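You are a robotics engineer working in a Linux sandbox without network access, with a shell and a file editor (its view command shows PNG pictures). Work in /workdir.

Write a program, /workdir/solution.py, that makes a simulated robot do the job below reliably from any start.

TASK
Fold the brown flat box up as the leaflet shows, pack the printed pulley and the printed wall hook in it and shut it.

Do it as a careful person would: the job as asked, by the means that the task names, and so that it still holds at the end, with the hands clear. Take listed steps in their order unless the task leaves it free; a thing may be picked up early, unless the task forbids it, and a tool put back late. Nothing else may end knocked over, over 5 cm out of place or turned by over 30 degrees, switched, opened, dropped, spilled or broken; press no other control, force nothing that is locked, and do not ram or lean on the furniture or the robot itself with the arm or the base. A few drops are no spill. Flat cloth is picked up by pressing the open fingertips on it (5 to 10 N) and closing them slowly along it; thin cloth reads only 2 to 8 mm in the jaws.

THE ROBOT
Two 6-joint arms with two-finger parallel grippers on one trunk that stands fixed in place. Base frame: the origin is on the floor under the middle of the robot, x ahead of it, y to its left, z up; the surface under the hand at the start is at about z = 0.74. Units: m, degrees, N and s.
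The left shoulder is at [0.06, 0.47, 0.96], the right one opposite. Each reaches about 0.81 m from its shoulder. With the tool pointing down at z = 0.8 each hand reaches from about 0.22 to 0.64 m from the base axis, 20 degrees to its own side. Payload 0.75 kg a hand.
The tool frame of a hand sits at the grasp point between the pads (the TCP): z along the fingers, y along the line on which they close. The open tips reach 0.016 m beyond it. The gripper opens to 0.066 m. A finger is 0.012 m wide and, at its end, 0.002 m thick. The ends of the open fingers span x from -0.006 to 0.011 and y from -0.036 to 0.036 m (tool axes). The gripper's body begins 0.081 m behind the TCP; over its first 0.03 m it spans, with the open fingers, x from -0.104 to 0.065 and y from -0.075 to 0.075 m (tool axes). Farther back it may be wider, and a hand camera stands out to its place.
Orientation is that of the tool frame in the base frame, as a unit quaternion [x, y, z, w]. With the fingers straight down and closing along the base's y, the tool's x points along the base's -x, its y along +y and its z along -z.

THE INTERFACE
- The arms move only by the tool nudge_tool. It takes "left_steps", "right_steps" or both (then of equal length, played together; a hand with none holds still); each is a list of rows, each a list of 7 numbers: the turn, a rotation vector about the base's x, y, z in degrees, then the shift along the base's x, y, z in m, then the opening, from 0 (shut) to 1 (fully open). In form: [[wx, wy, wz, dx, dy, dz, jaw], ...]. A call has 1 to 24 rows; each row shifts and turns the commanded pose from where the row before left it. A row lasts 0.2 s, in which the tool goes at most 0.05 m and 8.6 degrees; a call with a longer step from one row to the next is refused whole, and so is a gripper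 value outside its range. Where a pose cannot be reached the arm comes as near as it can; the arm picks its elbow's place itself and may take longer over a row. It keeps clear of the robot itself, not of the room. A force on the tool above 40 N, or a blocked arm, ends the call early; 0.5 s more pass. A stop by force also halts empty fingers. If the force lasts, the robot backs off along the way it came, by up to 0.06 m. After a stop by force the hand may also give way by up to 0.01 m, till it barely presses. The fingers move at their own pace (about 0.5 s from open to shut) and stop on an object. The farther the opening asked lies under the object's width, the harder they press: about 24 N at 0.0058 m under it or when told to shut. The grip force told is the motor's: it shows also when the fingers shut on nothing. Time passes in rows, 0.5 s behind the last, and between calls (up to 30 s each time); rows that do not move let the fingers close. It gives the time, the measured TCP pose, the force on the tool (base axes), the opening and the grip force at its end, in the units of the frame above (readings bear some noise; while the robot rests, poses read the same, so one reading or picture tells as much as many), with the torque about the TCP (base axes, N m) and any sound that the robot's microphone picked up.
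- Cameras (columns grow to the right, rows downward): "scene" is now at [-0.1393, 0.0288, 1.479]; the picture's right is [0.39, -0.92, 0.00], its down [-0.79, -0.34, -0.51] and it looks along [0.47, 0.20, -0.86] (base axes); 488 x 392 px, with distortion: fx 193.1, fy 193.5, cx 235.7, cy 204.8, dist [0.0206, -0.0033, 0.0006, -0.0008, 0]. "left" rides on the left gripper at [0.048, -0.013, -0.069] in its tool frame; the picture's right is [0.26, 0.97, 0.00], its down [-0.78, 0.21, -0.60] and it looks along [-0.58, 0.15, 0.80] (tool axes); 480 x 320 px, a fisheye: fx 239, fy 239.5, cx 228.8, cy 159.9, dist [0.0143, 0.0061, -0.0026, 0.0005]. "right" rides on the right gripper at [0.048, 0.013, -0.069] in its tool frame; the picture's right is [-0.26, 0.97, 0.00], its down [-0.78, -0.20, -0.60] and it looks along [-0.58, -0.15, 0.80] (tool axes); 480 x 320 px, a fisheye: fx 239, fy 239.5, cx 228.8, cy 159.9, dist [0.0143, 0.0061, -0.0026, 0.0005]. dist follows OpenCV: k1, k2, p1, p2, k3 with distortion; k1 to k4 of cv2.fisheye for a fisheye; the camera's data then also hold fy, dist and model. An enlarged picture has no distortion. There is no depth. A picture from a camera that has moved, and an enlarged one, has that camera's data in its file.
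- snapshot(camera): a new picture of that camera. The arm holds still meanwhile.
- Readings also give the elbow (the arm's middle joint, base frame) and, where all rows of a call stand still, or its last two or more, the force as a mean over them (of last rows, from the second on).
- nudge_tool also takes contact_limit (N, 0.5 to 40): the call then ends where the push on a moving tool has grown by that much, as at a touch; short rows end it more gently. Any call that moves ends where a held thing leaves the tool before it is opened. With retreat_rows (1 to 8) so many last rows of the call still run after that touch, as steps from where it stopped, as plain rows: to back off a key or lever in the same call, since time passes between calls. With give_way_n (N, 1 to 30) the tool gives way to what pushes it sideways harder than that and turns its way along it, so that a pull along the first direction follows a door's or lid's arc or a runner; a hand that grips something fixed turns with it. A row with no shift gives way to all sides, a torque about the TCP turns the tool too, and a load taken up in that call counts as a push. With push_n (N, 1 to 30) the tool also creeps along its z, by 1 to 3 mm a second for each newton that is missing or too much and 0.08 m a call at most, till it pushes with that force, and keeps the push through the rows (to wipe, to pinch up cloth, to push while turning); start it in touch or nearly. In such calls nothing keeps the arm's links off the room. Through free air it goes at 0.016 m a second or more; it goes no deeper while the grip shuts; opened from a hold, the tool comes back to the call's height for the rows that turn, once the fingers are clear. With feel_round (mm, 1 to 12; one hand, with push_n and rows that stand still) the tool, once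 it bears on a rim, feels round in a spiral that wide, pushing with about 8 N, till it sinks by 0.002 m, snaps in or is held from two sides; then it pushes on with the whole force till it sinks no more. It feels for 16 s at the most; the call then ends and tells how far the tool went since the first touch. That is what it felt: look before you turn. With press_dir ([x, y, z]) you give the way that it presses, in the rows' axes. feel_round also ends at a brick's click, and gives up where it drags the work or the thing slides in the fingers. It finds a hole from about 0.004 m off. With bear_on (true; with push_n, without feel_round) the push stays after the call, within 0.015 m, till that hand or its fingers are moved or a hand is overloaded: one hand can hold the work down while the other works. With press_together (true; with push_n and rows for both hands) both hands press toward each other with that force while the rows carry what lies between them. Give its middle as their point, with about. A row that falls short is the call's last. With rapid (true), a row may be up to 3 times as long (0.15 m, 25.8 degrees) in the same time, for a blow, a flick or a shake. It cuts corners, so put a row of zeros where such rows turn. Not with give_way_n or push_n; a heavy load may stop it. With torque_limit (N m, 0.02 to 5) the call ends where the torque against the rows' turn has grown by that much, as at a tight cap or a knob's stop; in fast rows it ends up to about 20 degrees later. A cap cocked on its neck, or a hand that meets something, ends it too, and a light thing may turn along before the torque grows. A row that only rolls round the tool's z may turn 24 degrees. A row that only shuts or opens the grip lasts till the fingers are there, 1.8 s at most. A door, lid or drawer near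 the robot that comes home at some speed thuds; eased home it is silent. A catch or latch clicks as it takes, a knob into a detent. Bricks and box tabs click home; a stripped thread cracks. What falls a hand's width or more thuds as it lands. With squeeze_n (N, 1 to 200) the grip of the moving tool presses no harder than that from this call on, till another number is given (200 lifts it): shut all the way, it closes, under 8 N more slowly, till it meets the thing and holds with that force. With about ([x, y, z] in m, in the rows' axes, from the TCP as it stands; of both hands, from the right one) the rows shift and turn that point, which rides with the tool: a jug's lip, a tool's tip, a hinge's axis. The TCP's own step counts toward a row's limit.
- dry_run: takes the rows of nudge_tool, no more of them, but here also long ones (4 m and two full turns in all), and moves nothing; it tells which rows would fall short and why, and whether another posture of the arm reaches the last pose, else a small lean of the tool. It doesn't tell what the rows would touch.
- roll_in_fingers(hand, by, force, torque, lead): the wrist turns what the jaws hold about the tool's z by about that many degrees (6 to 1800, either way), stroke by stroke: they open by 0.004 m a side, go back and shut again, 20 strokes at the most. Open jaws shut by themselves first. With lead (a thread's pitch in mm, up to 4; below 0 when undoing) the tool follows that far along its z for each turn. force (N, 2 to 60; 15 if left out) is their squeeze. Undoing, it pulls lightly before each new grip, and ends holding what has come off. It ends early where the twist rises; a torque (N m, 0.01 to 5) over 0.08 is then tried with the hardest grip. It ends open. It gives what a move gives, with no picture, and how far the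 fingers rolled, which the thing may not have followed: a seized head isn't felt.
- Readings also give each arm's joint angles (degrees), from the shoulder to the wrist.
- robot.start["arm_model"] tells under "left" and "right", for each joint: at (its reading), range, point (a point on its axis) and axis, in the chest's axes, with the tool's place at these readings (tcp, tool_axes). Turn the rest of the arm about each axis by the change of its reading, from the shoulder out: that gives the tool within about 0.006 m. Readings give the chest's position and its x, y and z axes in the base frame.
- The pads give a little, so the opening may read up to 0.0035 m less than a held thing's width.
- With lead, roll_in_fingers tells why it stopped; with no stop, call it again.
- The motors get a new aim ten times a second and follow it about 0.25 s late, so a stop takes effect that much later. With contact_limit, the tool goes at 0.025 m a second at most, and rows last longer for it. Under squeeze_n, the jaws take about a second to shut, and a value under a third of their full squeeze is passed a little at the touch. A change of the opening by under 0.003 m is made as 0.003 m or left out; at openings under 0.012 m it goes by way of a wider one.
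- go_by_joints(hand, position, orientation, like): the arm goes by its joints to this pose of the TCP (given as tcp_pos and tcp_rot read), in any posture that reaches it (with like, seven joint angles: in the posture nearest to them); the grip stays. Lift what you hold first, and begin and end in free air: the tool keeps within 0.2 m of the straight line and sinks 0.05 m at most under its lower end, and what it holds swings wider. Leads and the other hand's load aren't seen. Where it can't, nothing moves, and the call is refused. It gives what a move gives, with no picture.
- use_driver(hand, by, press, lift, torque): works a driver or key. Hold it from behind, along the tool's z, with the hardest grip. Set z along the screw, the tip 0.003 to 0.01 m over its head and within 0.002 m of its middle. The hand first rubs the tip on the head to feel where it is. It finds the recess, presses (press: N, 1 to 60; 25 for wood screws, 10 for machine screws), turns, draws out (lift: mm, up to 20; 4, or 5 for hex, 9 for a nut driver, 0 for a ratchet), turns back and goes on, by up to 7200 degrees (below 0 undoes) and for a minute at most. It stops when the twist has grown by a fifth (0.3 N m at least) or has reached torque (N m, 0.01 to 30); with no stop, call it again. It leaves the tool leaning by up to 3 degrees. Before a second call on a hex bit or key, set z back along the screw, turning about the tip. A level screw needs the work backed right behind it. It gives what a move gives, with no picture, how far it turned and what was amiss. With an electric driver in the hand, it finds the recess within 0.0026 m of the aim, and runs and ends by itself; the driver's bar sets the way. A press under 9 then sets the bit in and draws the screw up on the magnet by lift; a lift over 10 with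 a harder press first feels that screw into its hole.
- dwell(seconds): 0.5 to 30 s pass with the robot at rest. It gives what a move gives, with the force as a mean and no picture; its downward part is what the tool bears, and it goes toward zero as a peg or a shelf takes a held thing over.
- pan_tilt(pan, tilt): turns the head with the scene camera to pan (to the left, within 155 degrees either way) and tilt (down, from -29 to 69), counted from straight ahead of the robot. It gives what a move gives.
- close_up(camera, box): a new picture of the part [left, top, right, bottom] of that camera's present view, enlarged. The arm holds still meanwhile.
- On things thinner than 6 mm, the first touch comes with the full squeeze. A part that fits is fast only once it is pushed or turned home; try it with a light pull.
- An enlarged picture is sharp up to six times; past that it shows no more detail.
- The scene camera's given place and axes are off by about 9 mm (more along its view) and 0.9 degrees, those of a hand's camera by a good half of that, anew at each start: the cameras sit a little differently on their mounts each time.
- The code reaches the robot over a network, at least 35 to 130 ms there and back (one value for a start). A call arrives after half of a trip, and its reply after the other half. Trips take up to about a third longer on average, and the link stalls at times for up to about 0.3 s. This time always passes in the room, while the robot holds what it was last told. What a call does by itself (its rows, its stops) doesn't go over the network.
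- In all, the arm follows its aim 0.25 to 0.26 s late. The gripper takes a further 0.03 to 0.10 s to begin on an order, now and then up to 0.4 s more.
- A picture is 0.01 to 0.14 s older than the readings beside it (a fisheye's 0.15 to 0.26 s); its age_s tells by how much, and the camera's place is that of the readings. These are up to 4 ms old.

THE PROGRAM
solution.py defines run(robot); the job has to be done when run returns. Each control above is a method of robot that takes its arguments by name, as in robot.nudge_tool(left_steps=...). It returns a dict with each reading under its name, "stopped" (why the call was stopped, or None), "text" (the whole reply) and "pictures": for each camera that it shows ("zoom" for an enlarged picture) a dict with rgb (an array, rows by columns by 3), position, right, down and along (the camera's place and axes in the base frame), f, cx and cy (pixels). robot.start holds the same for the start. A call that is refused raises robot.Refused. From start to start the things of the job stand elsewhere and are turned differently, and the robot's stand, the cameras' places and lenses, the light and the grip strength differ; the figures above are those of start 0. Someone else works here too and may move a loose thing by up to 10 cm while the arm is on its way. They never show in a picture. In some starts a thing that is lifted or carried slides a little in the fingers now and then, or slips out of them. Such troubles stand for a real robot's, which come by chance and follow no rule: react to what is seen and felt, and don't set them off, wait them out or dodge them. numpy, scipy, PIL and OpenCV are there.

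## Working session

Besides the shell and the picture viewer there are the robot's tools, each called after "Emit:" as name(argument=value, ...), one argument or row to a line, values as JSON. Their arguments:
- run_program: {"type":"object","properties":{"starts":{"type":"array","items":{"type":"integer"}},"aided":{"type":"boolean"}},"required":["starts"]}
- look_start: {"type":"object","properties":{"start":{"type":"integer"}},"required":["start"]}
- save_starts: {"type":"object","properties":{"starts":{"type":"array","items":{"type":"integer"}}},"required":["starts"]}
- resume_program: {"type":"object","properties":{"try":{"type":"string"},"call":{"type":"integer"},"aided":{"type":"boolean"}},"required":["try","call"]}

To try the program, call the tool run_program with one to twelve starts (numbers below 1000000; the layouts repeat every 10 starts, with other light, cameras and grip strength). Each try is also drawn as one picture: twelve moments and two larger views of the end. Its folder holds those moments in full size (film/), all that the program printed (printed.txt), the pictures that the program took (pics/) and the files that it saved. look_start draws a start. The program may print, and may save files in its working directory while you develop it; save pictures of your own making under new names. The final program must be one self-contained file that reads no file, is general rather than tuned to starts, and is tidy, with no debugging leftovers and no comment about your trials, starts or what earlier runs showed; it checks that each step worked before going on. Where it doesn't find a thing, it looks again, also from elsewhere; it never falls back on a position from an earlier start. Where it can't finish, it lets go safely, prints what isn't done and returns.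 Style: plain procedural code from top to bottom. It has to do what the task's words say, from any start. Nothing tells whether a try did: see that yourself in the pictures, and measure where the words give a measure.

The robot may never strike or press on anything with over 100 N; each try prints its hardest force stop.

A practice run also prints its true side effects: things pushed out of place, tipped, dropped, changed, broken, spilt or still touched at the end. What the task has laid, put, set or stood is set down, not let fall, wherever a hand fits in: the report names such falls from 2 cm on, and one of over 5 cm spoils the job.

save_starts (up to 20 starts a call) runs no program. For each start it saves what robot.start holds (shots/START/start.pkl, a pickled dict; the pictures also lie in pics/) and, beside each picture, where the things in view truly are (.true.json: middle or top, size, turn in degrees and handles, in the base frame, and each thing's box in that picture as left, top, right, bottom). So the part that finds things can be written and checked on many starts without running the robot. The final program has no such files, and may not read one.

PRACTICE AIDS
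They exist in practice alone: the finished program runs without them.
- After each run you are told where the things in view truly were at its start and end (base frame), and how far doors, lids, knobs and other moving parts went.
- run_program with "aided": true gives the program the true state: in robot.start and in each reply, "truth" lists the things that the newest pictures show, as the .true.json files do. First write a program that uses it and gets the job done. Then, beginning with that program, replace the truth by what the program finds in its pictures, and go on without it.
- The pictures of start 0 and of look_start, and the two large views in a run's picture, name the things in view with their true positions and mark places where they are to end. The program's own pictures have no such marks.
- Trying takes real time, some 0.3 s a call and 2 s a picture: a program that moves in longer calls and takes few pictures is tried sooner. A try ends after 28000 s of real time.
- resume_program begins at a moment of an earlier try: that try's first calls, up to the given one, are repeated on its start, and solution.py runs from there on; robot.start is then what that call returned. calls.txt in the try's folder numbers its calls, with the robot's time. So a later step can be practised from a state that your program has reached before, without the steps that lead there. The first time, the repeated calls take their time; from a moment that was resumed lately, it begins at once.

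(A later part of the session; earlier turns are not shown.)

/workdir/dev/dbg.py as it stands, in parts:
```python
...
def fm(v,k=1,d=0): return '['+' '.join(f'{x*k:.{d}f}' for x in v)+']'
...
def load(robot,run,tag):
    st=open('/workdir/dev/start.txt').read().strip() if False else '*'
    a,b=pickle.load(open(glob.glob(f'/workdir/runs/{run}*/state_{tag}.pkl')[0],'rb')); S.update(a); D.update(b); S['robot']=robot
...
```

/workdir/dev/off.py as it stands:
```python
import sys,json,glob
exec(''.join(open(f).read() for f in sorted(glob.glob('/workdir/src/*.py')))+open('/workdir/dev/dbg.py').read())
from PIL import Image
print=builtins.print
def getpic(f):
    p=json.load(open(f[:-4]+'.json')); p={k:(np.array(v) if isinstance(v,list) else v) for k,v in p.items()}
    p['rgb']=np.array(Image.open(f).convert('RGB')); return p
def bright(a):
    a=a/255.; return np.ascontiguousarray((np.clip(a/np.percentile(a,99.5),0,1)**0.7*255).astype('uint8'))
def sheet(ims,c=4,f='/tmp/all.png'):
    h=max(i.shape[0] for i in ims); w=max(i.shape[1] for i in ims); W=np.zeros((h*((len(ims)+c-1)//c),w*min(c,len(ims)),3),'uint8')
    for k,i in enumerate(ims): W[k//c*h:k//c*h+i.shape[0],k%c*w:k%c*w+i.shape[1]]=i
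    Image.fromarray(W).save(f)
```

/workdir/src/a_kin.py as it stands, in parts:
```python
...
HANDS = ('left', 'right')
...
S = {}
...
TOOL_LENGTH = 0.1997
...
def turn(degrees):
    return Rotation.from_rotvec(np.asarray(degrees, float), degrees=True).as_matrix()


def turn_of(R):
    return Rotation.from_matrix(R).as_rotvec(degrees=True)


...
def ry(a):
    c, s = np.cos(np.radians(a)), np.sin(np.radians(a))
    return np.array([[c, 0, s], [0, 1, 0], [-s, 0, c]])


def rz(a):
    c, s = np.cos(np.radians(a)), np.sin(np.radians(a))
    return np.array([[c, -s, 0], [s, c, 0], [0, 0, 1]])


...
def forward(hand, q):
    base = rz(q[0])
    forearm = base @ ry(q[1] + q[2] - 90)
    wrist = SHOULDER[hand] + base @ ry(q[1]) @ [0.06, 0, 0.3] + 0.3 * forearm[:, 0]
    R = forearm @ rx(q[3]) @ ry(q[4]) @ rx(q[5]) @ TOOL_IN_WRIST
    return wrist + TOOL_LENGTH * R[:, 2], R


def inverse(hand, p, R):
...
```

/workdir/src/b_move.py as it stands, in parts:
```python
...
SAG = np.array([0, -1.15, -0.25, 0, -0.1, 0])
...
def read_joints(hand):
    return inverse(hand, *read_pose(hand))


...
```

```bash
cd /workdir; cat > dev/t3.py <<'EOF'
exec(open('/workdir/dev/off.py').read())
def jac(h,q):
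    p,R=forward(h,q); J=[]
    for i in range(6):
        d=np.zeros(6); d[i]=1e-3
        p1,R1=forward(h,q+d); J.append(np.r_[(p1-p),np.radians(turn_of(R1@R.T))]/np.radians(1e-3))
    return np.array(J)
for run in ('015_start6','015_start13'):
    rec,st=pickle.load(open(f'/workdir/runs/{run}/rec.pkl','rb'))
    for h in HANDS:
        R=[r[h] for r in rec]
        e=np.array([r['cmd']-r['q'] for r in R]); tau=np.array([-jac(h,r['q'])@np.r_[r['F'],r['T']] for r in R]); way=np.array([r['way'] for r in R]); q=np.array([r['q'] for r in R])
        tag=np.array([r['tag'] for r in R]); m=np.array([t in('big','small') for t in tag])
        print(run,h)
        g1=np.array([[1,np.sin(np.radians(x[1]+11)),np.cos(np.radians(x[1]+x[2]-90)),*forward(h,x)[1][2]] for x in q])
        for i in range(6):
            A=np.c_[tau[:,i],np.ones(len(e))]; c,*_=np.linalg.lstsq(A,e[:,i],rcond=None); r=e[:,i]-A@c
            A2=np.c_[way[m,i],np.ones(m.sum())]; c2,*_=np.linalg.lstsq(A2,e[m,i],rcond=None); r2=e[m,i]-A2@c2
            A3=np.c_[way[m,i],tau[m,i]*0+1]; c3,*_=np.linalg.lstsq(A3,tau[m,i],rcond=None); r3=tau[m,i]-A3@c3
            print(f' j{i} e={c[0]:.3f}*tau+{c[1]:.2f} rms {r.std():.3f} kp {57.3/c[0]:.0f}| e={c2[0]:.2f}*way+{c2[1]:.2f} rms {r2.std():.3f} | tau={c3[0]:.2f}*way+{c3[1]:.2f} rms {r3.std():.3f}')
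        if h=='right' and run.endswith('6'):
            for k in list(range(0,14)): print(tag[k],fm(e[k],1,2),fm(way[k]),fm(tau[k],1,2),fm(q[k]))
EOF
python3 dev/t3.py
```

```text
015_start6 left
 j0 e=0.127*tau+-0.15 rms 0.214 kp 450| e=0.15*way+-0.14 rms 0.175 | tau=0.24*way+0.16 rms 0.651
 j1 e=0.334*tau+-1.52 rms 0.900 kp 172| e=1.10*way+-1.89 rms 0.254 | tau=1.16*way+-0.85 rms 1.612
 j2 e=0.086*tau+0.13 rms 0.386 kp 665| e=0.34*way+0.09 rms 0.363 | tau=3.32*way+-0.35 rms 1.276
 j3 e=0.415*tau+0.15 rms 0.668 kp 138| e=0.09*way+0.14 rms 0.679 | tau=0.04*way+-0.02 rms 0.234
 j4 e=0.003*tau+-0.16 rms 0.480 kp 17914| e=0.21*way+-0.18 rms 0.434 | tau=-0.00*way+-0.30 rms 2.346
 j5 e=1.993*tau+-0.18 rms 0.672 kp 29| e=0.29*way+-0.21 rms 0.634 | tau=0.02*way+-0.00 rms 0.067
015_start6 right
 j0 e=0.080*tau+-0.12 rms 0.181 kp 718| e=0.11*way+-0.12 rms 0.147 | tau=0.24*way+-0.01 rms 0.555
 j1 e=0.273*tau+-1.47 rms 0.888 kp 210| e=1.05*way+-1.72 rms 0.211 | tau=1.14*way+-0.76 rms 1.859
 j2 e=0.085*tau+-0.14 rms 0.330 kp 677| e=0.39*way+-0.18 rms 0.283 | tau=3.82*way+-0.43 rms 1.338
 j3 e=0.399*tau+0.29 rms 0.606 kp 144| e=0.13*way+0.28 rms 0.601 | tau=0.04*way+-0.03 rms 0.258
 j4 e=0.040*tau+0.03 rms 0.480 kp 1440| e=0.21*way+0.02 rms 0.419 | tau=-0.07*way+-0.20 rms 2.355
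 j5 e=0.460*tau+-0.33 rms 0.602 kp 125| e=0.11*way+-0.32 rms 0.580 | tau=0.01*way+-0.00 rms 0.072
big [0.27 -0.41 -0.93 -0.39 -0.19 0.36] [1 1 -1 -1 -1 1] [1.09 0.33 -3.53 -0.33 -2.58 -0.07] [36 32 87 -31 37 61]
small [-0.09 -3.12 -0.50 -0.41 -0.52 0.32] [-1 -1 -1 -1 -1 1] [-0.37 -4.53 -2.88 -0.57 -0.72 -0.07] [35 31 85 -32 37 62]
small [-0.20 -3.13 -0.68 0.31 0.06 -0.14] [-1 -1 -1 1 1 1] [-0.63 -5.21 -3.62 -0.58 -0.52 0.06] [34 30 84 -31 38 64]
small [0.26 -0.70 0.56 -0.47 -0.70 0.44] [1 1 1 1 -1 -1] [-0.38 2.71 2.59 0.38 0.68 0.06] [35 31 85 -29 36 62]
dwell1 [0.24 -0.68 0.41 -0.37 -0.58 0.31] [1 1 1 1 -1 -1] [-0.33 2.73 1.88 0.28 0.32 0.04] [35 31 85 -29 36 62]
dwell5 [0.21 -0.82 0.37 -0.50 -0.68 0.36] [1 1 1 1 -1 -1] [0.56 1.45 0.06 0.19 -0.52 0.05] [35 31 85 -29 36 62]
big [0.02 -0.67 -0.41 -0.41 -0.15 0.57] [-1 1 -1 1 1 1] [0.51 -0.72 -4.51 -0.23 -2.83 0.14] [34 36 78 -22 44 105]
small [-0.05 -3.16 -0.65 -0.63 0.12 -0.05] [-1 -1 -1 -1 1 -1] [-0.72 -4.94 -3.09 -0.76 -0.33 -0.11] [33 35 77 -23 44 104]
small [0.06 -2.84 -0.24 -0.30 0.37 -0.16] [-1 -1 1 1 1 -1] [-1.32 -0.52 5.01 0.34 3.75 0.05] [31 34 79 -22 44 103]
small [0.35 -2.94 -0.81 -1.08 0.08 0.52] [1 -1 -1 -1 1 -1] [1.07 -4.51 -3.21 -0.36 -0.69 -0.09] [32 33 77 -23 45 101]
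big [-0.22 -0.63 0.15 0.57 0.59 -0.48] [-1 1 1 1 1 -1] [-0.06 3.01 2.38 -0.16 0.86 -0.06] [31 40 81 2 51 -61]
small [0.05 -0.78 0.16 0.40 0.39 -0.04] [1 1 1 -1 1 1] [0.91 2.06 1.15 0.19 0.36 -0.03] [31 41 81 -0 52 -59]
small [-0.07 -2.91 -0.04 0.61 0.58 -0.53] [1 -1 1 1 1 -1] [-0.13 -0.84 3.65 0.04 3.15 0.05] [32 39 82 1 53 -60]
small [-0.29 -0.47 -0.89 0.75 0.70 -0.19] [-1 1 -1 1 1 1] [-0.59 -1.45 -5.79 0.01 -3.47 0.08] [31 41 81 2 54 -58]
015_start13 left
 j0 e=0.105*tau+-0.05 rms 0.201 kp 547| e=0.16*way+-0.05 rms 0.151 | tau=0.30*way+0.07 rms 0.655
 j1 e=0.254*tau+-1.49 rms 0.875 kp 226| e=0.99*way+-1.77 rms 0.248 | tau=1.01*way+-0.72 rms 1.677
 j2 e=0.096*tau+-0.01 rms 0.368 kp 594| e=0.39*way+-0.02 rms 0.307 | tau=3.28*way+-0.25 rms 1.585
 j3 e=0.131*tau+-0.02 rms 0.464 kp 437| e=0.10*way+-0.02 rms 0.451 | tau=0.03*way+-0.02 rms 0.252
 j4 e=-0.005*tau+-0.04 rms 0.340 kp -11823| e=0.16*way+-0.07 rms 0.313 | tau=-0.11*way+-0.22 rms 2.300
 j5 e=1.531*tau+0.00 rms 0.444 kp 37| e=0.18*way+-0.02 rms 0.420 | tau=0.02*way+-0.00 rms 0.059
015_start13 right
 j0 e=0.088*tau+-0.10 rms 0.209 kp 654| e=0.11*way+-0.09 rms 0.193 | tau=0.20*way+0.03 rms 0.625
 j1 e=0.285*tau+-1.42 rms 0.855 kp 201| e=1.02*way+-1.68 rms 0.267 | tau=1.17*way+-0.76 rms 1.785
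 j2 e=0.080*tau+-0.14 rms 0.426 kp 714| e=0.37*way+-0.15 rms 0.364 | tau=3.64*way+-0.40 rms 1.288
 j3 e=0.480*tau+0.20 rms 0.726 kp 119| e=0.14*way+0.18 rms 0.735 | tau=0.03*way+-0.02 rms 0.229
 j4 e=0.051*tau+-0.04 rms 0.496 kp 1124| e=0.18*way+-0.06 rms 0.438 | tau=-0.11*way+-0.18 rms 2.269
 j5 e=-0.348*tau+-0.17 rms 0.773 kp -165| e=0.24*way+-0.14 rms 0.748 | tau=0.02*way+0.00 rms 0.067
```

```bash
cd /workdir; cat > dev/t3.py <<'EOF'
exec(open('/workdir/dev/off.py').read())
def jac(h,q):
    p,R=forward(h,q); J=[]
    for i in range(6):
        d=np.zeros(6); d[i]=1e-3
        p1,R1=forward(h,q+d); J.append(np.r_[(p1-p),np.radians(turn_of(R1@R.T))]/np.radians(1e-3))
    return np.array(J)
def grav(h,q):
    # height gradients of: elbow, wrist, tool z and tool x directions
    def H(q):
        p,R=forward(h,q); w=p-TOOL_LENGTH*R[:,2]; el=(rz(q[0])@ry(q[1])@[0.06,0,0.3])[2]
        return np.array([el,w[2],p[2]])
    return np.array([(H(q+1e-3*np.eye(6)[i])-H(q))/np.radians(1e-3) for i in range(6)])
for run in ('015_start6','015_start13'):
    rec,st=pickle.load(open(f'/workdir/runs/{run}/rec.pkl','rb'))
    for h in HANDS:
        R=[r[h] for r in rec]
        way=np.array([r['way'] for r in R]); q=np.array([r['q'] for r in R]); G=np.array([grav(h,x) for x in q])
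        tag=np.array([r['tag'] for r in R]); m=np.array([t in('big','small') for t in tag]); big=tag=='big'
        C=[forward(h,r['cmd']) for r in R]
        def E(x): return np.array([inverse(h,p+x[:3]/1000,Rc@turn(x[3:6])) for p,Rc in C])-q
        def res(x,show=False):
            e=E(x); out=[]
            for i in range(6):
                A=np.c_[way[:,i],way[:,i]*big,G[:,i,2]][m] if i not in (0,5) else np.c_[way[:,i],way[:,i]*big][m]
                if i==1: A=np.c_[A,G[m,1,0]]
                c,*_=np.linalg.lstsq(A,e[m,i],rcond=None); r=e[m,i]-A@c; out.append(r)
                if show: print('  j',i,fm(c,1,2),'rms %.3f'%r.std())
            return np.concatenate(out)
        x=least_squares(res,np.zeros(6),loss='soft_l1',f_scale=0.1).x
        print(run,h,fm(x,1,2)); res(x,True)
        e=E(x)
        J=np.array([jac(h,x) for x in q]); F=np.array([r['F'] for r in R]); T=np.array([r['T'] for r in R])
        tF=-np.einsum('nij,nj->ni',J[:,:,:3],F); tT=-np.einsum('nij,nj->ni',J[:,:,3:],T)
        for i in range(6):
            A=np.c_[tF[:,i],tT[:,i],G[:,i,2],G[:,i,0],np.ones(len(e))]; c,*_=np.linalg.lstsq(A,e[:,i],rcond=None); print('     FT j',i,fm(c,1,3),'rms %.3f'%(e[:,i]-A@c).std())
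        if h=='right' and run.endswith('6'):
            for k in list(range(0,14)): print(tag[k],fm(e[k],1,2),fm(way[k]),fm(tF[k],1,2),fm(tT[k],1,2))
EOF
python3 dev/t3.py
```

```text
015_start6 left [1.77 -0.61 -3.04 0.34 0.32 -0.04]
  j 0 [0.14 0.00] rms 0.090
  j 1 [1.20 0.00 1.42 2.52] rms 0.177
  j 2 [0.35 0.05 1.71] rms 0.239
  j 3 [0.15 -0.05 2.80] rms 0.234
  j 4 [0.20 0.01 0.80] rms 0.232
  j 5 [0.18 0.10] rms 0.277
     FT j 0 [0.080 0.028 0.000 0.000 -0.029] rms 0.155
     FT j 1 [0.337 0.671 2.686 -6.750 -0.730] rms 0.883
     FT j 2 [0.102 0.175 2.294 0.000 0.211] rms 0.232
     FT j 3 [-0.044 1.100 2.826 0.000 0.044] rms 0.242
     FT j 4 [-0.016 0.572 0.585 0.000 -0.012] rms 0.236
     FT j 5 [0.000 1.209 0.000 0.000 -0.014] rms 0.330
015_start6 right [-0.33 0.24 -1.79 0.26 0.29 -0.02]
  j 0 [0.13 -0.01] rms 0.093
  j 1 [1.07 0.04 2.69 0.93] rms 0.164
  j 2 [0.41 -0.00 0.59] rms 0.190
  j 3 [0.16 -0.06 1.88] rms 0.264
  j 4 [0.22 -0.09 0.74] rms 0.218
  j 5 [0.10 -0.01] rms 0.317
     FT j 0 [0.080 0.418 0.000 0.000 0.011] rms 0.143
     FT j 1 [0.278 0.660 1.905 -3.085 -0.860] rms 0.893
     FT j 2 [0.093 0.098 1.979 0.000 0.489] rms 0.225
     FT j 3 [0.059 1.262 1.817 0.000 0.040] rms 0.277
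     FT j 4 [0.014 0.644 -0.039 0.000 -0.040] rms 0.212
     FT j 5 [0.000 -0.005 0.000 0.000 -0.058] rms 0.334
big [0.34 -0.12 -1.20 -0.23 0.20 0.27] [1 1 -1 -1 -1 1] [0.88 0.65 -3.20 -0.24 -2.20 -0.00] [0.21 -0.33 -0.33 -0.10 -0.38 -0.07]
small [-0.03 -2.86 -0.72 -0.25 -0.15 0.23] [-1 -1 -1 -1 -1 1] [-0.59 -4.22 -2.57 -0.50 -0.34 -0.00] [0.22 -0.31 -0.31 -0.07 -0.37 -0.07]
small [-0.15 -2.88 -0.90 0.48 0.42 -0.24] [-1 -1 -1 1 1 1] [-0.46 -5.50 -3.91 -0.67 -0.84 -0.00] [-0.17 0.29 0.29 0.10 0.33 0.06]
small [0.32 -0.42 0.31 -0.30 -0.33 0.34] [1 1 1 1 -1 -1] [-0.51 3.03 2.91 0.29 1.04 -0.00] [0.13 -0.32 -0.32 0.08 -0.37 0.06]
dwell1 [0.30 -0.41 0.16 -0.19 -0.21 0.20] [1 1 1 1 -1 -1] [-0.42 2.92 2.08 0.21 0.56 -0.00] [0.09 -0.19 -0.19 0.07 -0.23 0.04]
dwell5 [0.27 -0.54 0.12 -0.32 -0.31 0.26] [1 1 1 1 -1 -1] [0.52 1.60 0.21 0.14 -0.35 -0.00] [0.04 -0.15 -0.15 0.05 -0.17 0.05]
big [-0.05 -0.47 -0.54 0.10 -0.07 0.14] [-1 1 -1 1 1 1] [0.66 -0.81 -4.60 -0.35 -2.96 -0.00] [-0.15 0.09 0.09 0.13 0.13 0.14]
small [-0.11 -2.97 -0.75 -0.14 0.21 -0.45] [-1 -1 -1 -1 1 -1] [-0.66 -5.24 -3.39 -0.62 -0.65 -0.00] [-0.06 0.29 0.29 -0.14 0.32 -0.11]
small [-0.01 -2.65 -0.35 0.18 0.46 -0.55] [-1 -1 1 1 1 -1] [-1.28 -0.64 4.89 0.23 3.64 -0.00] [-0.04 0.12 0.12 0.12 0.11 0.05]
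small [0.29 -2.76 -0.92 -0.61 0.18 0.14] [1 -1 -1 -1 1 -1] [1.15 -4.83 -3.53 -0.23 -1.03 -0.00] [-0.08 0.32 0.32 -0.13 0.34 -0.09]
big [-0.02 -0.53 0.35 0.05 0.20 0.01] [-1 1 1 1 1 -1] [-0.11 2.74 2.12 -0.06 0.60 -0.00] [0.05 0.26 0.26 -0.10 0.26 -0.06]
small [0.25 -0.66 0.33 -0.12 0.03 0.46] [1 1 1 -1 1 1] [0.89 1.68 0.77 0.27 -0.02 -0.00] [0.02 0.38 0.38 -0.08 0.38 -0.03]
small [0.13 -2.81 0.17 0.11 0.18 -0.06] [1 -1 1 1 1 -1] [-0.09 -1.21 3.28 -0.05 2.78 -0.00] [-0.04 0.37 0.37 0.09 0.37 0.05]
small [-0.10 -0.36 -0.72 0.26 0.34 0.26] [-1 1 -1 1 1 1] [-0.52 -1.81 -6.14 -0.09 -3.82 -0.00] [-0.07 0.35 0.35 0.10 0.35 0.08]
015_start13 left [1.36 -0.86 -2.48 0.17 0.26 -0.00]
  j 0 [0.14 0.01] rms 0.103
  j 1 [1.06 0.05 1.53 2.32] rms 0.199
  j 2 [0.39 0.02 1.70] rms 0.253
  j 3 [0.12 -0.01 2.01] rms 0.194
  j 4 [0.15 -0.01 -0.72] rms 0.225
  j 5 [0.10 0.08] rms 0.256
     FT j 0 [0.081 0.020 0.000 0.000 -0.029] rms 0.164
     FT j 1 [0.239 0.488 5.485 -9.266 0.079] rms 0.852
     FT j 2 [0.106 0.369 3.653 0.000 0.610] rms 0.288
     FT j 3 [-0.118 0.973 1.824 0.000 -0.007] rms 0.201
     FT j 4 [-0.008 0.437 -1.564 0.000 -0.020] rms 0.226
     FT j 5 [0.000 0.906 -0.000 0.000 0.024] rms 0.280
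015_start13 right [-0.01 -0.21 -1.59 0.26 0.36 -0.04]
  j 0 [0.10 0.04] rms 0.131
  j 1 [1.04 0.06 2.62 0.95] rms 0.199
  j 2 [0.40 -0.01 0.70] rms 0.245
  j 3 [0.14 0.08 0.73] rms 0.327
  j 4 [0.17 -0.02 0.74] rms 0.224
  j 5 [0.15 0.15] rms 0.432
     FT j 0 [0.074 0.311 0.000 0.000 -0.046] rms 0.160
     FT j 1 [0.296 0.862 1.471 -1.957 -0.827] rms 0.849
     FT j 2 [0.092 0.110 1.747 0.000 0.363] rms 0.290
     FT j 3 [-0.013 1.224 0.259 0.000 -0.013] rms 0.338
     FT j 4 [0.024 0.559 2.045 0.000 0.088] rms 0.237
     FT j 5 [0.000 0.422 0.000 0.000 -0.026] rms 0.465
```

```bash
cd /workdir; cat > dev/t3.py <<'EOF'
exec(open('/workdir/dev/off.py').read())
def jac(h,q):
    p,R=forward(h,q); J=[]
    for i in range(6):
        d=np.zeros(6); d[i]=1e-3
        p1,R1=forward(h,q+d); J.append(np.r_[(p1-TOOL_LENGTH*R1[:,2]-p+TOOL_LENGTH*R[:,2]),np.radians(turn_of(R1@R.T))]/np.radians(1e-3))
    return np.array(J)
def grav(h,q):
    def H(q):
        p,R=forward(h,q); w=p-TOOL_LENGTH*R[:,2]; el=(rz(q[0])@ry(q[1])@[0.06,0,0.3])[2]
        return np.array([el,w[2],p[2]-w[2]])
    return np.array([(H(q+1e-3*np.eye(6)[i])-H(q))/np.radians(1e-3) for i in range(6)])
for run in ('015_start6','015_start13'):
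    rec,st=pickle.load(open(f'/workdir/runs/{run}/rec.pkl','rb'))
    for h in HANDS:
        R=[r[h] for r in rec]
        way=np.array([r['way'] for r in R]); q=np.array([r['q'] for r in R]); G=np.array([grav(h,x) for x in q])
        tag=np.array([r['tag'] for r in R]); m=np.array([t in('big','small') for t in tag]); big=tag=='big'
        C=[forward(h,r['cmd']) for r in R]
        J=np.array([jac(h,x) for x in q]); F=np.array([r['F'] for r in R]); T=np.array([r['T'] for r in R])
        tF=-np.einsum('nij,nj->ni',J[:,:,:3],F); tT=-np.einsum('nij,nj->ni',J[:,:,3:],T); tau=np.c_[tF[:,:3],tT[:,3:]]
        def E(x): return np.array([inverse(h,p+x[:3]/1000,Rc@turn(x[3:6])) for p,Rc in C])-q
        def res(x,show=False):
            e=E(x); out=[]
            for i in range(6):
                A={0:tau[:,[0]],1:np.c_[tau[:,1],G[:,1,:]],2:np.c_[tau[:,2],G[:,2,1:]],3:np.c_[tau[:,3],G[:,3,2]],4:np.c_[tau[:,4],G[:,4,2]],5:tau[:,[5]]}[i]
                c,*_=np.linalg.lstsq(A,e[:,i],rcond=None); r=e[:,i]-A@c; out.append(r)
                if show:
                    A3=np.c_[way[m,i],np.ones(m.sum())]; c3,*_=np.linalg.lstsq(A3,tau[m,i],rcond=None); r3=tau[m,i]-A3@c3
                    print('  j',i,fm(c,1,2),'rms %.3f'%r.std(),'step rms %.3f'%(np.diff(r).std()/1.41),' tau=',fm(c3,1,2),'rms %.2f'%r3.std())
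            return np.concatenate(out)
        x=least_squares(res,np.zeros(6),loss='soft_l1',f_scale=0.1).x
        print(run,h,fm(x,1,2)); r=res(x,True).reshape(6,-1).T
        e=E(x)
        if h=='right' and run.endswith('6'):
            for k in list(range(0,24)): print(tag[k],fm(r[k],1,2),fm(way[k]),fm(tau[k],1,2),fm(q[k]-R[k]['aim'],1,2),fm(np.delete(R[k]['ja'],2)-q[k],1,2))
print({k:v for k,v in st.items() if k.startswith('right')})
EOF
python3 dev/t3.py
```

```text
015_start6 left [1.51 -0.25 -2.76 0.33 0.32 -0.04]
  j 0 [0.27] rms 0.132 step rms 0.128  tau= [0.27 0.03] rms 0.26
  j 1 [0.41 1.01 1.63 0.79] rms 0.199 step rms 0.192  tau= [2.81 -0.79] rms 0.50
  j 2 [0.21 1.22 1.39] rms 0.260 step rms 0.257  tau= [1.51 -0.21] rms 0.46
  j 3 [1.12 2.33] rms 0.245 step rms 0.222  tau= [0.08 -0.01] rms 0.07
  j 4 [0.59 0.86] rms 0.237 step rms 0.250  tau= [0.31 -0.01] rms 0.14
  j 5 [1.22] rms 0.332 step rms 0.300  tau= [0.02 -0.00] rms 0.07
015_start6 right [-0.16 0.33 -1.96 0.27 0.31 -0.02]
  j 0 [0.24] rms 0.128 step rms 0.117  tau= [0.25 -0.02] rms 0.26
  j 1 [0.41 -0.92 2.89 1.02] rms 0.195 step rms 0.189  tau= [2.62 -0.74] rms 0.44
  j 2 [0.21 0.17 2.10] rms 0.197 step rms 0.172  tau= [1.82 -0.27] rms 0.50
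  j 3 [1.23 1.12] rms 0.278 step rms 0.271  tau= [0.08 -0.01] rms 0.05
  j 4 [0.62 0.49] rms 0.214 step rms 0.193  tau= [0.30 -0.01] rms 0.15
  j 5 [-0.00] rms 0.338 step rms 0.308  tau= [0.01 -0.00] rms 0.07
big [0.33 0.10 -0.78 -0.01 0.48 0.23] [1 1 -1 -1 -1 1] [0.00 2.70 -1.16 -0.10 -0.38 -0.07] [-0.05 0.68 0.02 -0.03 -0.36 0.04] [-0.07 0.03 -0.07 0.21 0.02 -0.28]
small [0.07 -0.07 -0.12 -0.06 0.13 0.19] [-1 -1 -1 -1 -1 1] [-0.46 -3.57 -1.92 -0.07 -0.37 -0.07] [-0.13 0.55 -0.41 -0.01 -0.03 0.08] [-0.04 0.04 -0.19 0.22 0.18 -0.28]
small [-0.05 0.22 -0.12 0.47 0.27 -0.27] [-1 -1 -1 1 1 1] [-0.45 -4.33 -2.74 0.10 0.33 0.06] [-0.02 0.56 -0.23 0.11 0.29 0.54] [-0.04 0.04 -0.07 0.19 0.05 -0.24]
small [0.37 0.13 0.12 -0.30 -0.04 0.30] [1 1 1 1 -1 -1] [-0.24 1.92 1.80 0.08 -0.37 0.06] [-0.04 0.97 -0.15 0.89 0.15 -0.84] [0.06 0.12 -0.12 0.04 0.09 -0.02]
dwell1 [0.37 -0.01 0.04 -0.18 -0.01 0.16] [1 1 1 1 -1 -1] [-0.31 2.30 1.45 0.07 -0.23 0.04] [-0.02 0.95 0.00 0.79 0.03 -0.71] [0.04 0.14 -0.17 0.15 0.20 -0.16]
dwell5 [0.19 0.06 0.22 -0.29 -0.15 0.22] [1 1 1 1 -1 -1] [0.28 1.81 0.43 0.05 -0.17 0.05] [0.01 1.09 0.04 0.92 0.13 -0.76] [0.00 0.10 -0.11 0.02 0.01 -0.10]
big [-0.01 0.06 -0.01 0.03 -0.11 0.11] [-1 1 -1 1 1 1] [-0.20 2.06 -1.73 0.13 0.13 0.14] [-0.24 0.94 -0.50 0.83 0.50 -0.17] [-0.01 0.11 -0.09 0.07 0.08 -0.16]
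small [0.02 0.18 -0.04 0.13 0.04 -0.49] [-1 -1 -1 -1 1 -1] [-0.59 -4.38 -2.54 -0.14 0.32 -0.11] [-0.17 0.59 -0.26 0.21 0.23 -0.35] [-0.05 0.08 -0.15 0.09 0.13 -0.08]
small [0.01 0.37 -0.48 0.13 0.43 -0.58] [-1 -1 1 1 1 -1] [-0.10 -4.09 1.43 0.12 0.11 0.05] [-0.28 0.27 0.65 0.72 -0.02 -0.24] [-0.05 0.09 -0.17 0.19 0.08 -0.26]
small [0.07 0.15 -0.21 -0.36 0.00 0.11] [1 -1 -1 -1 1 -1] [0.88 -3.79 -2.49 -0.13 0.34 -0.09] [-0.13 0.37 -0.10 0.66 0.27 -0.92] [-0.03 0.03 0.01 -0.07 -0.09 0.10]
big [0.01 -0.10 0.07 0.15 0.07 0.04] [-1 1 1 1 1 -1] [-0.12 2.15 1.52 -0.10 0.26 -0.06] [0.00 0.90 0.26 -0.15 -0.24 0.08] [-0.03 0.10 -0.17 0.07 0.21 -0.11]
small [0.05 -0.07 0.19 -0.04 -0.18 0.48] [1 1 1 -1 1 1] [0.85 1.70 0.79 -0.08 0.38 -0.03] [0.17 1.05 0.25 -0.82 -0.04 0.44] [0.07 0.08 -0.04 -0.05 0.04 0.06]
small [0.16 0.09 0.09 -0.03 -0.02 -0.04] [1 -1 1 1 1 -1] [-0.13 -3.99 0.50 0.09 0.37 0.05] [0.29 0.34 0.45 -0.19 -0.23 0.13] [-0.01 0.10 -0.06 -0.07 0.06 0.01]
small [0.01 0.11 -0.22 0.11 0.15 0.28] [-1 1 -1 1 1 1] [-0.41 2.01 -2.33 0.10 0.35 0.08] [0.07 0.74 -0.02 -0.33 -0.35 0.59] [-0.05 0.08 -0.16 0.03 0.14 -0.02]
big [-0.09 -0.04 0.15 -0.20 -0.17 0.24] [-1 -1 1 -1 -1 1] [0.01 -3.34 1.34 -0.08 -0.37 -0.05] [0.09 0.27 0.26 -1.45 -0.13 1.55] [0.05 0.12 -0.10 -0.29 -0.10 0.19]
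small [-0.15 -0.07 0.09 -0.77 -0.20 0.91] [-1 1 1 -1 -1 1] [0.51 2.15 2.08 -0.14 -0.37 -0.13] [0.03 0.93 0.12 -0.81 -0.09 0.90] [0.00 0.05 -0.03 -0.27 -0.01 0.28]
small [0.14 0.21 -0.00 -0.04 0.01 0.14] [1 1 -1 1 1 -1] [-0.24 1.59 -2.38 0.06 0.35 0.04] [0.35 0.88 -0.16 -0.85 0.15 0.77] [0.04 0.07 -0.14 -0.25 0.14 0.22]
small [-0.04 -0.20 0.15 -0.09 -0.32 0.23] [-1 -1 -1 -1 -1 -1] [-0.22 -3.37 -2.26 -0.09 -0.25 -0.08] [0.10 0.45 -0.27 -1.63 -0.06 0.84] [-0.05 0.09 0.02 -0.01 -0.07 -0.02]
big [0.11 0.08 0.04 -0.16 0.08 -0.09] [1 -1 1 1 1 -1] [-0.13 -3.46 1.40 0.08 0.36 0.07] [0.38 -0.15 0.54 0.10 -0.74 0.12] [0.09 0.04 -0.08 -0.30 -0.03 0.25]
small [0.07 -0.25 -0.26 -0.36 0.45 0.46] [1 1 1 1 -1 1] [0.43 2.16 2.05 0.10 -0.36 0.10] [0.29 0.76 0.63 0.25 -1.54 0.40] [-0.02 -0.00 -0.08 -0.08 0.05 0.02]
small [-0.06 0.03 -0.00 0.03 0.35 -0.10] [1 -1 -1 -1 1 1] [0.47 -3.56 -2.90 -0.08 0.36 -0.08] [0.41 -0.05 0.17 -0.79 -0.97 0.98] [-0.00 0.06 -0.11 -0.07 0.13 -0.13]
small [-0.19 -0.27 -0.07 0.53 0.36 -0.60] [1 -1 1 1 -1 -1] [0.31 -2.75 1.90 0.08 -0.39 0.05] [0.58 -0.07 0.52 -0.63 -1.43 0.67] [-0.01 0.06 -0.13 0.02 0.07 0.07]
big [0.02 0.35 -0.17 0.28 0.10 -0.11] [-1 1 -1 -1 1 1] [-0.79 1.31 -2.38 -0.11 0.33 -0.01] [0.11 1.03 -0.30 -0.95 0.15 0.73] [-0.01 0.15 -0.24 0.06 0.12 -0.12]
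small [0.14 0.03 0.01 0.04 -0.26 0.07] [1 1 -1 1 1 -1] [0.29 1.66 -2.12 0.12 0.38 -0.01] [0.17 1.21 -0.56 -0.15 0.48 -0.26] [0.01 0.19 -0.24 0.01 0.19 0.01]
015_start13 left [1.17 -0.79 -2.42 0.18 0.27 -0.03]
  j 0 [0.30] rms 0.129 step rms 0.129  tau= [0.30 -0.01] rms 0.27
  j 1 [0.40 2.32 0.97 1.57] rms 0.231 step rms 0.196  tau= [2.54 -0.72] rms 0.47
  j 2 [0.23 1.36 2.23] rms 0.294 step rms 0.238  tau= [1.52 -0.17] rms 0.63
  j 3 [1.03 1.67] rms 0.202 step rms 0.204  tau= [0.07 -0.02] rms 0.06
  j 4 [0.44 -1.16] rms 0.224 step rms 0.221  tau= [0.27 -0.02] rms 0.13
  j 5 [0.89] rms 0.281 step rms 0.290  tau= [0.02 -0.00] rms 0.06
015_start13 right [-0.15 -0.32 -1.86 0.28 0.39 -0.01]
  j 0 [0.23] rms 0.150 step rms 0.130  tau= [0.21 0.01] rms 0.27
  j 1 [0.40 -0.36 2.68 1.18] rms 0.231 step rms 0.199  tau= [2.61 -0.75] rms 0.45
  j 2 [0.22 0.21 1.06] rms 0.245 step rms 0.210  tau= [1.73 -0.25] rms 0.48
  j 3 [1.23 0.21] rms 0.340 step rms 0.347  tau= [0.08 0.00] rms 0.05
  j 4 [0.52 1.25] rms 0.239 step rms 0.192  tau= [0.26 -0.02] rms 0.12
  j 5 [0.44] rms 0.470 step rms 0.472  tau= [0.02 0.00] rms 0.07
{'right_tcp_pos': [0.3923, -0.2352, 0.9779], 'right_tcp_rot': [-0.001, 1.0, -0.003, -0.004], 'right_force': [0.1, 0.7, 0.6], 'right_wrist_torque': [0.02, 0.0, 0.0], 'right_finger_gap': 0.066, 'right_grasp_force': 0.1, 'right_joint angles': [35.2, 11.2, 0.0, 91.4, 0.0, 78.2, 35.1], 'right_elbow': [0.1551, -0.4029, 1.243]}
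```

```bash
cd /workdir; cat >> dev/t3.py <<'EOF'
print('----')
cm=np.array([x['cmd'] for x in R]); d=np.vstack([np.zeros(6),np.diff(cm,axis=0)]); sm=tag=='small'
for i in range(6):
    A=np.c_[d[sm],way[sm]]; c,*_=np.linalg.lstsq(A,r[sm,i],rcond=None); print(i,fm(c,1,2),'%.3f -> %.3f'%(r[sm,i].std(),(r[sm,i]-A@c).std()))
print(np.corrcoef(r[m].T))
# cartesian residual
cr=[]
for k in range(len(q)):
    p0,R0=forward(h,q[k]+e[k]); p1,R1=forward(h,q[k]+e[k]-r[k]); cr.append(np.r_[(p1-p0)*1000,turn_of(R1@R0.T)])
cr=np.array(cr); print(cr.std(0)); 
for k in range(30): print(tag[k],fm(cr[k],1,2),fm(r[k],1,2),fm(d[k],1,1))
EOF
python3 dev/t3.py | sed -n '/^----/,$p'
```

```text
----
0 [0.05 0.02 -0.00 0.01 -0.01 -0.01 0.01 -0.03 -0.00 -0.01 -0.01 0.00] 0.155 -> 0.136
1 [0.04 -0.00 -0.02 0.05 -0.06 0.04 -0.03 0.02 0.08 -0.11 0.22 -0.04] 0.233 -> 0.175
2 [0.07 0.00 0.01 0.02 0.07 -0.00 -0.13 0.04 -0.01 0.02 -0.08 0.01] 0.258 -> 0.234
3 [0.04 0.03 -0.01 -0.05 0.02 -0.01 -0.02 -0.05 0.07 0.08 0.02 -0.02] 0.355 -> 0.337
4 [-0.05 0.00 -0.01 -0.03 0.01 0.05 0.12 -0.03 0.02 0.03 0.02 -0.05] 0.246 -> 0.232
5 [0.00 -0.04 -0.00 0.05 -0.07 0.05 -0.03 0.10 -0.06 -0.11 0.06 0.07] 0.479 -> 0.436
[[ 1.      0.0466 -0.0496 -0.4397 -0.0737  0.4726]
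 [ 0.0466  1.     -0.2787  0.0789  0.1317  0.0089]
 [-0.0496 -0.2787  1.      0.08   -0.7142 -0.041 ]
 [-0.4397  0.0789  0.08    1.      0.1358 -0.9002]
 [-0.0737  0.1317 -0.7142  0.1358  1.     -0.1771]
 [ 0.4726  0.0089 -0.041  -0.9002 -0.1771  1.    ]]
[0.9705 1.1112 2.0259 0.18   0.2337 0.229 ]
big [-0.47 -1.84 -2.13 -0.28 0.58 -0.00] [0.19 -0.15 0.06 -0.64 -0.35 0.78] [0.0 0.0 0.0 0.0 0.0 0.0]
small [-0.96 1.35 -2.06 -0.05 0.39 0.04] [-0.13 -0.25 0.17 -0.38 -0.24 0.21] [-1.9 -4.0 -0.9 -0.6 -0.5 1.5]
small [-0.98 3.58 2.00 -0.04 0.02 0.18] [-0.39 -0.06 0.52 -0.13 -0.54 0.10] [-1.0 -0.6 -1.3 1.8 1.8 1.2]
small [0.07 -0.17 1.03 -0.09 -0.07 -0.27] [-0.08 0.04 0.12 0.28 -0.31 -0.41] [1.1 3.1 2.4 1.2 -2.2 -1.4]
dwell1 [1.20 -0.68 3.80 0.18 -0.31 -0.30] [0.08 0.29 0.16 0.12 -0.19 -0.24] [0.0 0.0 0.0 0.0 0.0 0.0]
dwell5 [-0.53 0.60 -0.56 -0.19 0.16 -0.15] [-0.15 -0.15 0.21 0.07 -0.41 -0.18] [0.0 0.0 0.0 0.0 0.0 0.0]
big [-0.59 1.99 4.45 0.06 -0.28 0.01] [-0.26 0.34 0.20 0.16 -0.35 -0.22] [-0.7 4.6 -8.4 6.6 7.9 42.9]
small [-1.84 2.77 0.14 0.31 -0.05 0.12] [-0.28 0.15 -0.25 -0.06 0.25 -0.29] [-1.1 -3.4 -0.8 -1.1 0.6 -1.6]
small [-0.27 0.92 -0.06 0.20 -0.18 -0.19] [-0.12 0.04 -0.15 0.21 0.24 -0.54] [-1.5 -0.6 1.9 1.2 0.6 -1.2]
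small [-0.73 -0.35 0.29 0.11 -0.02 -0.07] [0.00 0.20 -0.30 0.01 0.14 -0.15] [0.9 -0.5 -2.0 -1.5 0.7 -1.0]
big [-1.12 -0.59 -1.72 0.01 0.25 -0.39] [0.03 -0.07 -0.23 -0.11 0.09 -0.30] [-1.9 8.8 4.1 26.5 6.1 -162.6]
small [0.36 0.02 2.25 0.06 -0.31 0.11] [-0.02 0.34 -0.19 0.13 0.14 0.02] [1.0 0.8 0.6 -2.1 0.8 2.3]
small [1.89 -1.35 1.26 -0.17 -0.11 -0.31] [0.15 -0.03 0.32 0.28 -0.29 -0.30] [0.8 -3.7 0.3 1.7 1.5 -1.4]
small [0.81 -0.60 0.38 -0.12 -0.05 0.36] [0.07 -0.04 0.17 0.12 -0.16 0.36] [-1.2 4.1 -1.7 0.8 0.7 1.7]
big [-0.34 1.55 -0.21 -0.04 0.08 0.66] [-0.02 -0.09 0.15 -1.02 -0.08 1.45] [-3.9 -16.5 14.9 -9.2 -31.0 33.4]
small [0.91 -0.56 1.12 -0.13 -0.04 0.23] [0.13 0.03 0.22 -0.31 -0.23 0.67] [-0.5 3.8 0.5 -1.2 -0.6 0.5]
small [1.36 -0.48 4.60 0.24 -0.46 -0.03] [0.13 0.44 0.03 -0.12 0.06 0.19] [0.9 0.7 -1.7 1.9 1.5 -1.4]
small [0.60 -0.27 -2.09 -0.35 0.49 0.36] [0.14 -0.40 0.50 -0.86 -0.62 1.28] [-1.0 -3.6 -0.9 -2.2 -1.6 -0.3]
big [0.57 -0.49 0.35 -0.03 -0.00 -0.25] [0.06 0.04 0.03 0.18 -0.04 -0.33] [13.2 -13.1 25.0 25.9 10.7 -76.2]
small [-0.47 -1.52 -0.83 0.02 0.09 0.11] [0.19 0.04 -0.29 -0.35 0.10 0.60] [1.1 4.0 0.5 0.3 -1.3 2.3]
small [-1.42 -0.86 -1.98 0.02 0.04 0.08] [-0.01 -0.01 -0.47 -0.32 0.42 0.38] [1.5 -3.7 -2.6 -1.2 1.7 1.0]
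small [-0.70 -1.83 -2.97 -0.32 0.07 -0.16] [0.01 -0.18 -0.37 0.28 0.33 -0.27] [0.7 -0.4 2.4 1.2 -1.3 -1.2]
big [-0.73 0.75 -0.07 -0.05 -0.12 0.27] [-0.13 0.11 -0.22 0.09 0.18 0.14] [-10.9 30.2 -64.1 -14.0 44.7 83.9]
small [-0.57 -0.31 1.19 -0.00 0.14 0.12] [0.03 0.09 0.06 -0.08 -0.28 0.13] [0.9 0.9 -0.8 1.9 0.9 -1.1]
small [-0.61 1.91 0.77 0.02 -0.01 0.53] [-0.19 -0.11 0.36 -0.03 -0.24 0.33] [-1.0 0.7 2.3 -1.7 -1.3 2.3]
small [-0.18 0.85 2.01 -0.17 -0.09 -0.08] [-0.16 0.02 0.36 0.20 -0.37 -0.29] [-0.9 1.1 0.8 -1.5 1.7 -1.5]
big [0.01 0.07 -2.51 -0.06 0.34 -0.08] [0.06 -0.31 0.04 -0.26 0.01 0.09] [12.6 -35.5 47.9 -23.6 -37.0 -5.5]
small [-0.62 -0.86 -2.89 -0.30 0.05 0.14] [-0.02 -0.14 -0.36 0.28 0.25 -0.09] [0.6 3.6 -2.3 -0.5 -0.6 1.6]
small [0.42 -0.35 0.18 0.18 0.03 -0.35] [0.09 0.02 0.01 -0.06 0.02 -0.27] [1.2 1.0 2.1 2.2 2.2 -1.4]
small [-0.26 -0.37 -1.21 -0.27 0.08 -0.16] [-0.09 -0.15 0.01 0.28 -0.20 -0.34] [0.6 -4.3 0.6 1.2 -2.4 -1.2]
```

```bash
cd /workdir; cat > dev/t4.py <<'EOF'
exec(open('/workdir/dev/off.py').read())
def jz(h,q):
    p,_=forward(h,q); return np.array([(forward(h,q+1e-3*np.eye(6)[i])[0][2]-p[2])/np.radians(1e-3) for i in range(6)])
sets=[]
for run in ('015_start6','015_start13'):
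    rec,st=pickle.load(open(f'/workdir/runs/{run}/rec.pkl','rb'))
    for h in HANDS:
        R=[r[h] for r in rec if r[h]['tag'] in ('big','small')]
        q=np.array([r['q'] for r in R]); S['reading']=st; q0=read_joints(h)
        p0,R0=forward(h,q0+SAG); C=[forward(h,r['cmd']) for r in R]
        sets.append((h,q,np.array([r['way'] for r in R]),np.array([jz(h,x) for x in q]),[(p-p0,Rc@R0.T) for p,Rc in C],q0))
def res(x,free=1):
    out=[]
    for k,(h,q,way,G,C,q0) in enumerate(sets):
        band=x[:6]; K=np.r_[0,x[6:10],0]; c=np.r_[0,x[10],0,0,0,0]; d=x[11+6*k:17+6*k]
        p0,R0=forward(h,q0+K*jz(h,q0)+c+d)
        e=np.array([inverse(h,p0+p,Rc@R0) for p,Rc in C])-q
        out.append((e-band*way-K*G-c).ravel())
    return np.r_[np.concatenate(out),x[11:]/free]
for free in (1,0.01):
    f=least_squares(res,np.zeros(35),loss='soft_l1',f_scale=0.3,args=(free,)); x=f.x
    print(fm(x[:11],1,2)); print(x[11:].reshape(4,6)); print(f.fun[:-24].reshape(-1,6).std(0))
EOF
python3 dev/t4.py
```

```text
[0.13 1.08 0.39 0.14 0.18 0.16 2.19 1.22 2.09 0.36 -0.24]
[[-0.1388  0.3426  0.0307 -0.0555 -0.0182 -0.1858]
 [ 0.0719  0.3808 -0.026  -0.0239  0.0028  0.0575]
 [-0.1618  0.2612  0.0394  0.0064 -0.125  -0.1921]
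 [-0.023   0.4397 -0.1576 -0.0147  0.1466 -0.0414]]
[0.1114 0.1952 0.236  0.265  0.2261 0.3369]
[0.13 1.09 0.37 0.14 0.16 0.15 4.68 0.62 1.45 1.34 0.94]
[[-0.0037  0.0005 -0.0006 -0.0031 -0.0005 -0.0001]
 [ 0.001   0.0023  0.0004 -0.0001 -0.      0.0004]
 [-0.0013 -0.0035 -0.0067 -0.0005 -0.0534 -0.0002]
 [-0.0001  0.0086  0.0003  0.001   0.0018 -0.    ]]
[0.1131 0.2481 0.2851 0.2974 0.256  0.3648]
```

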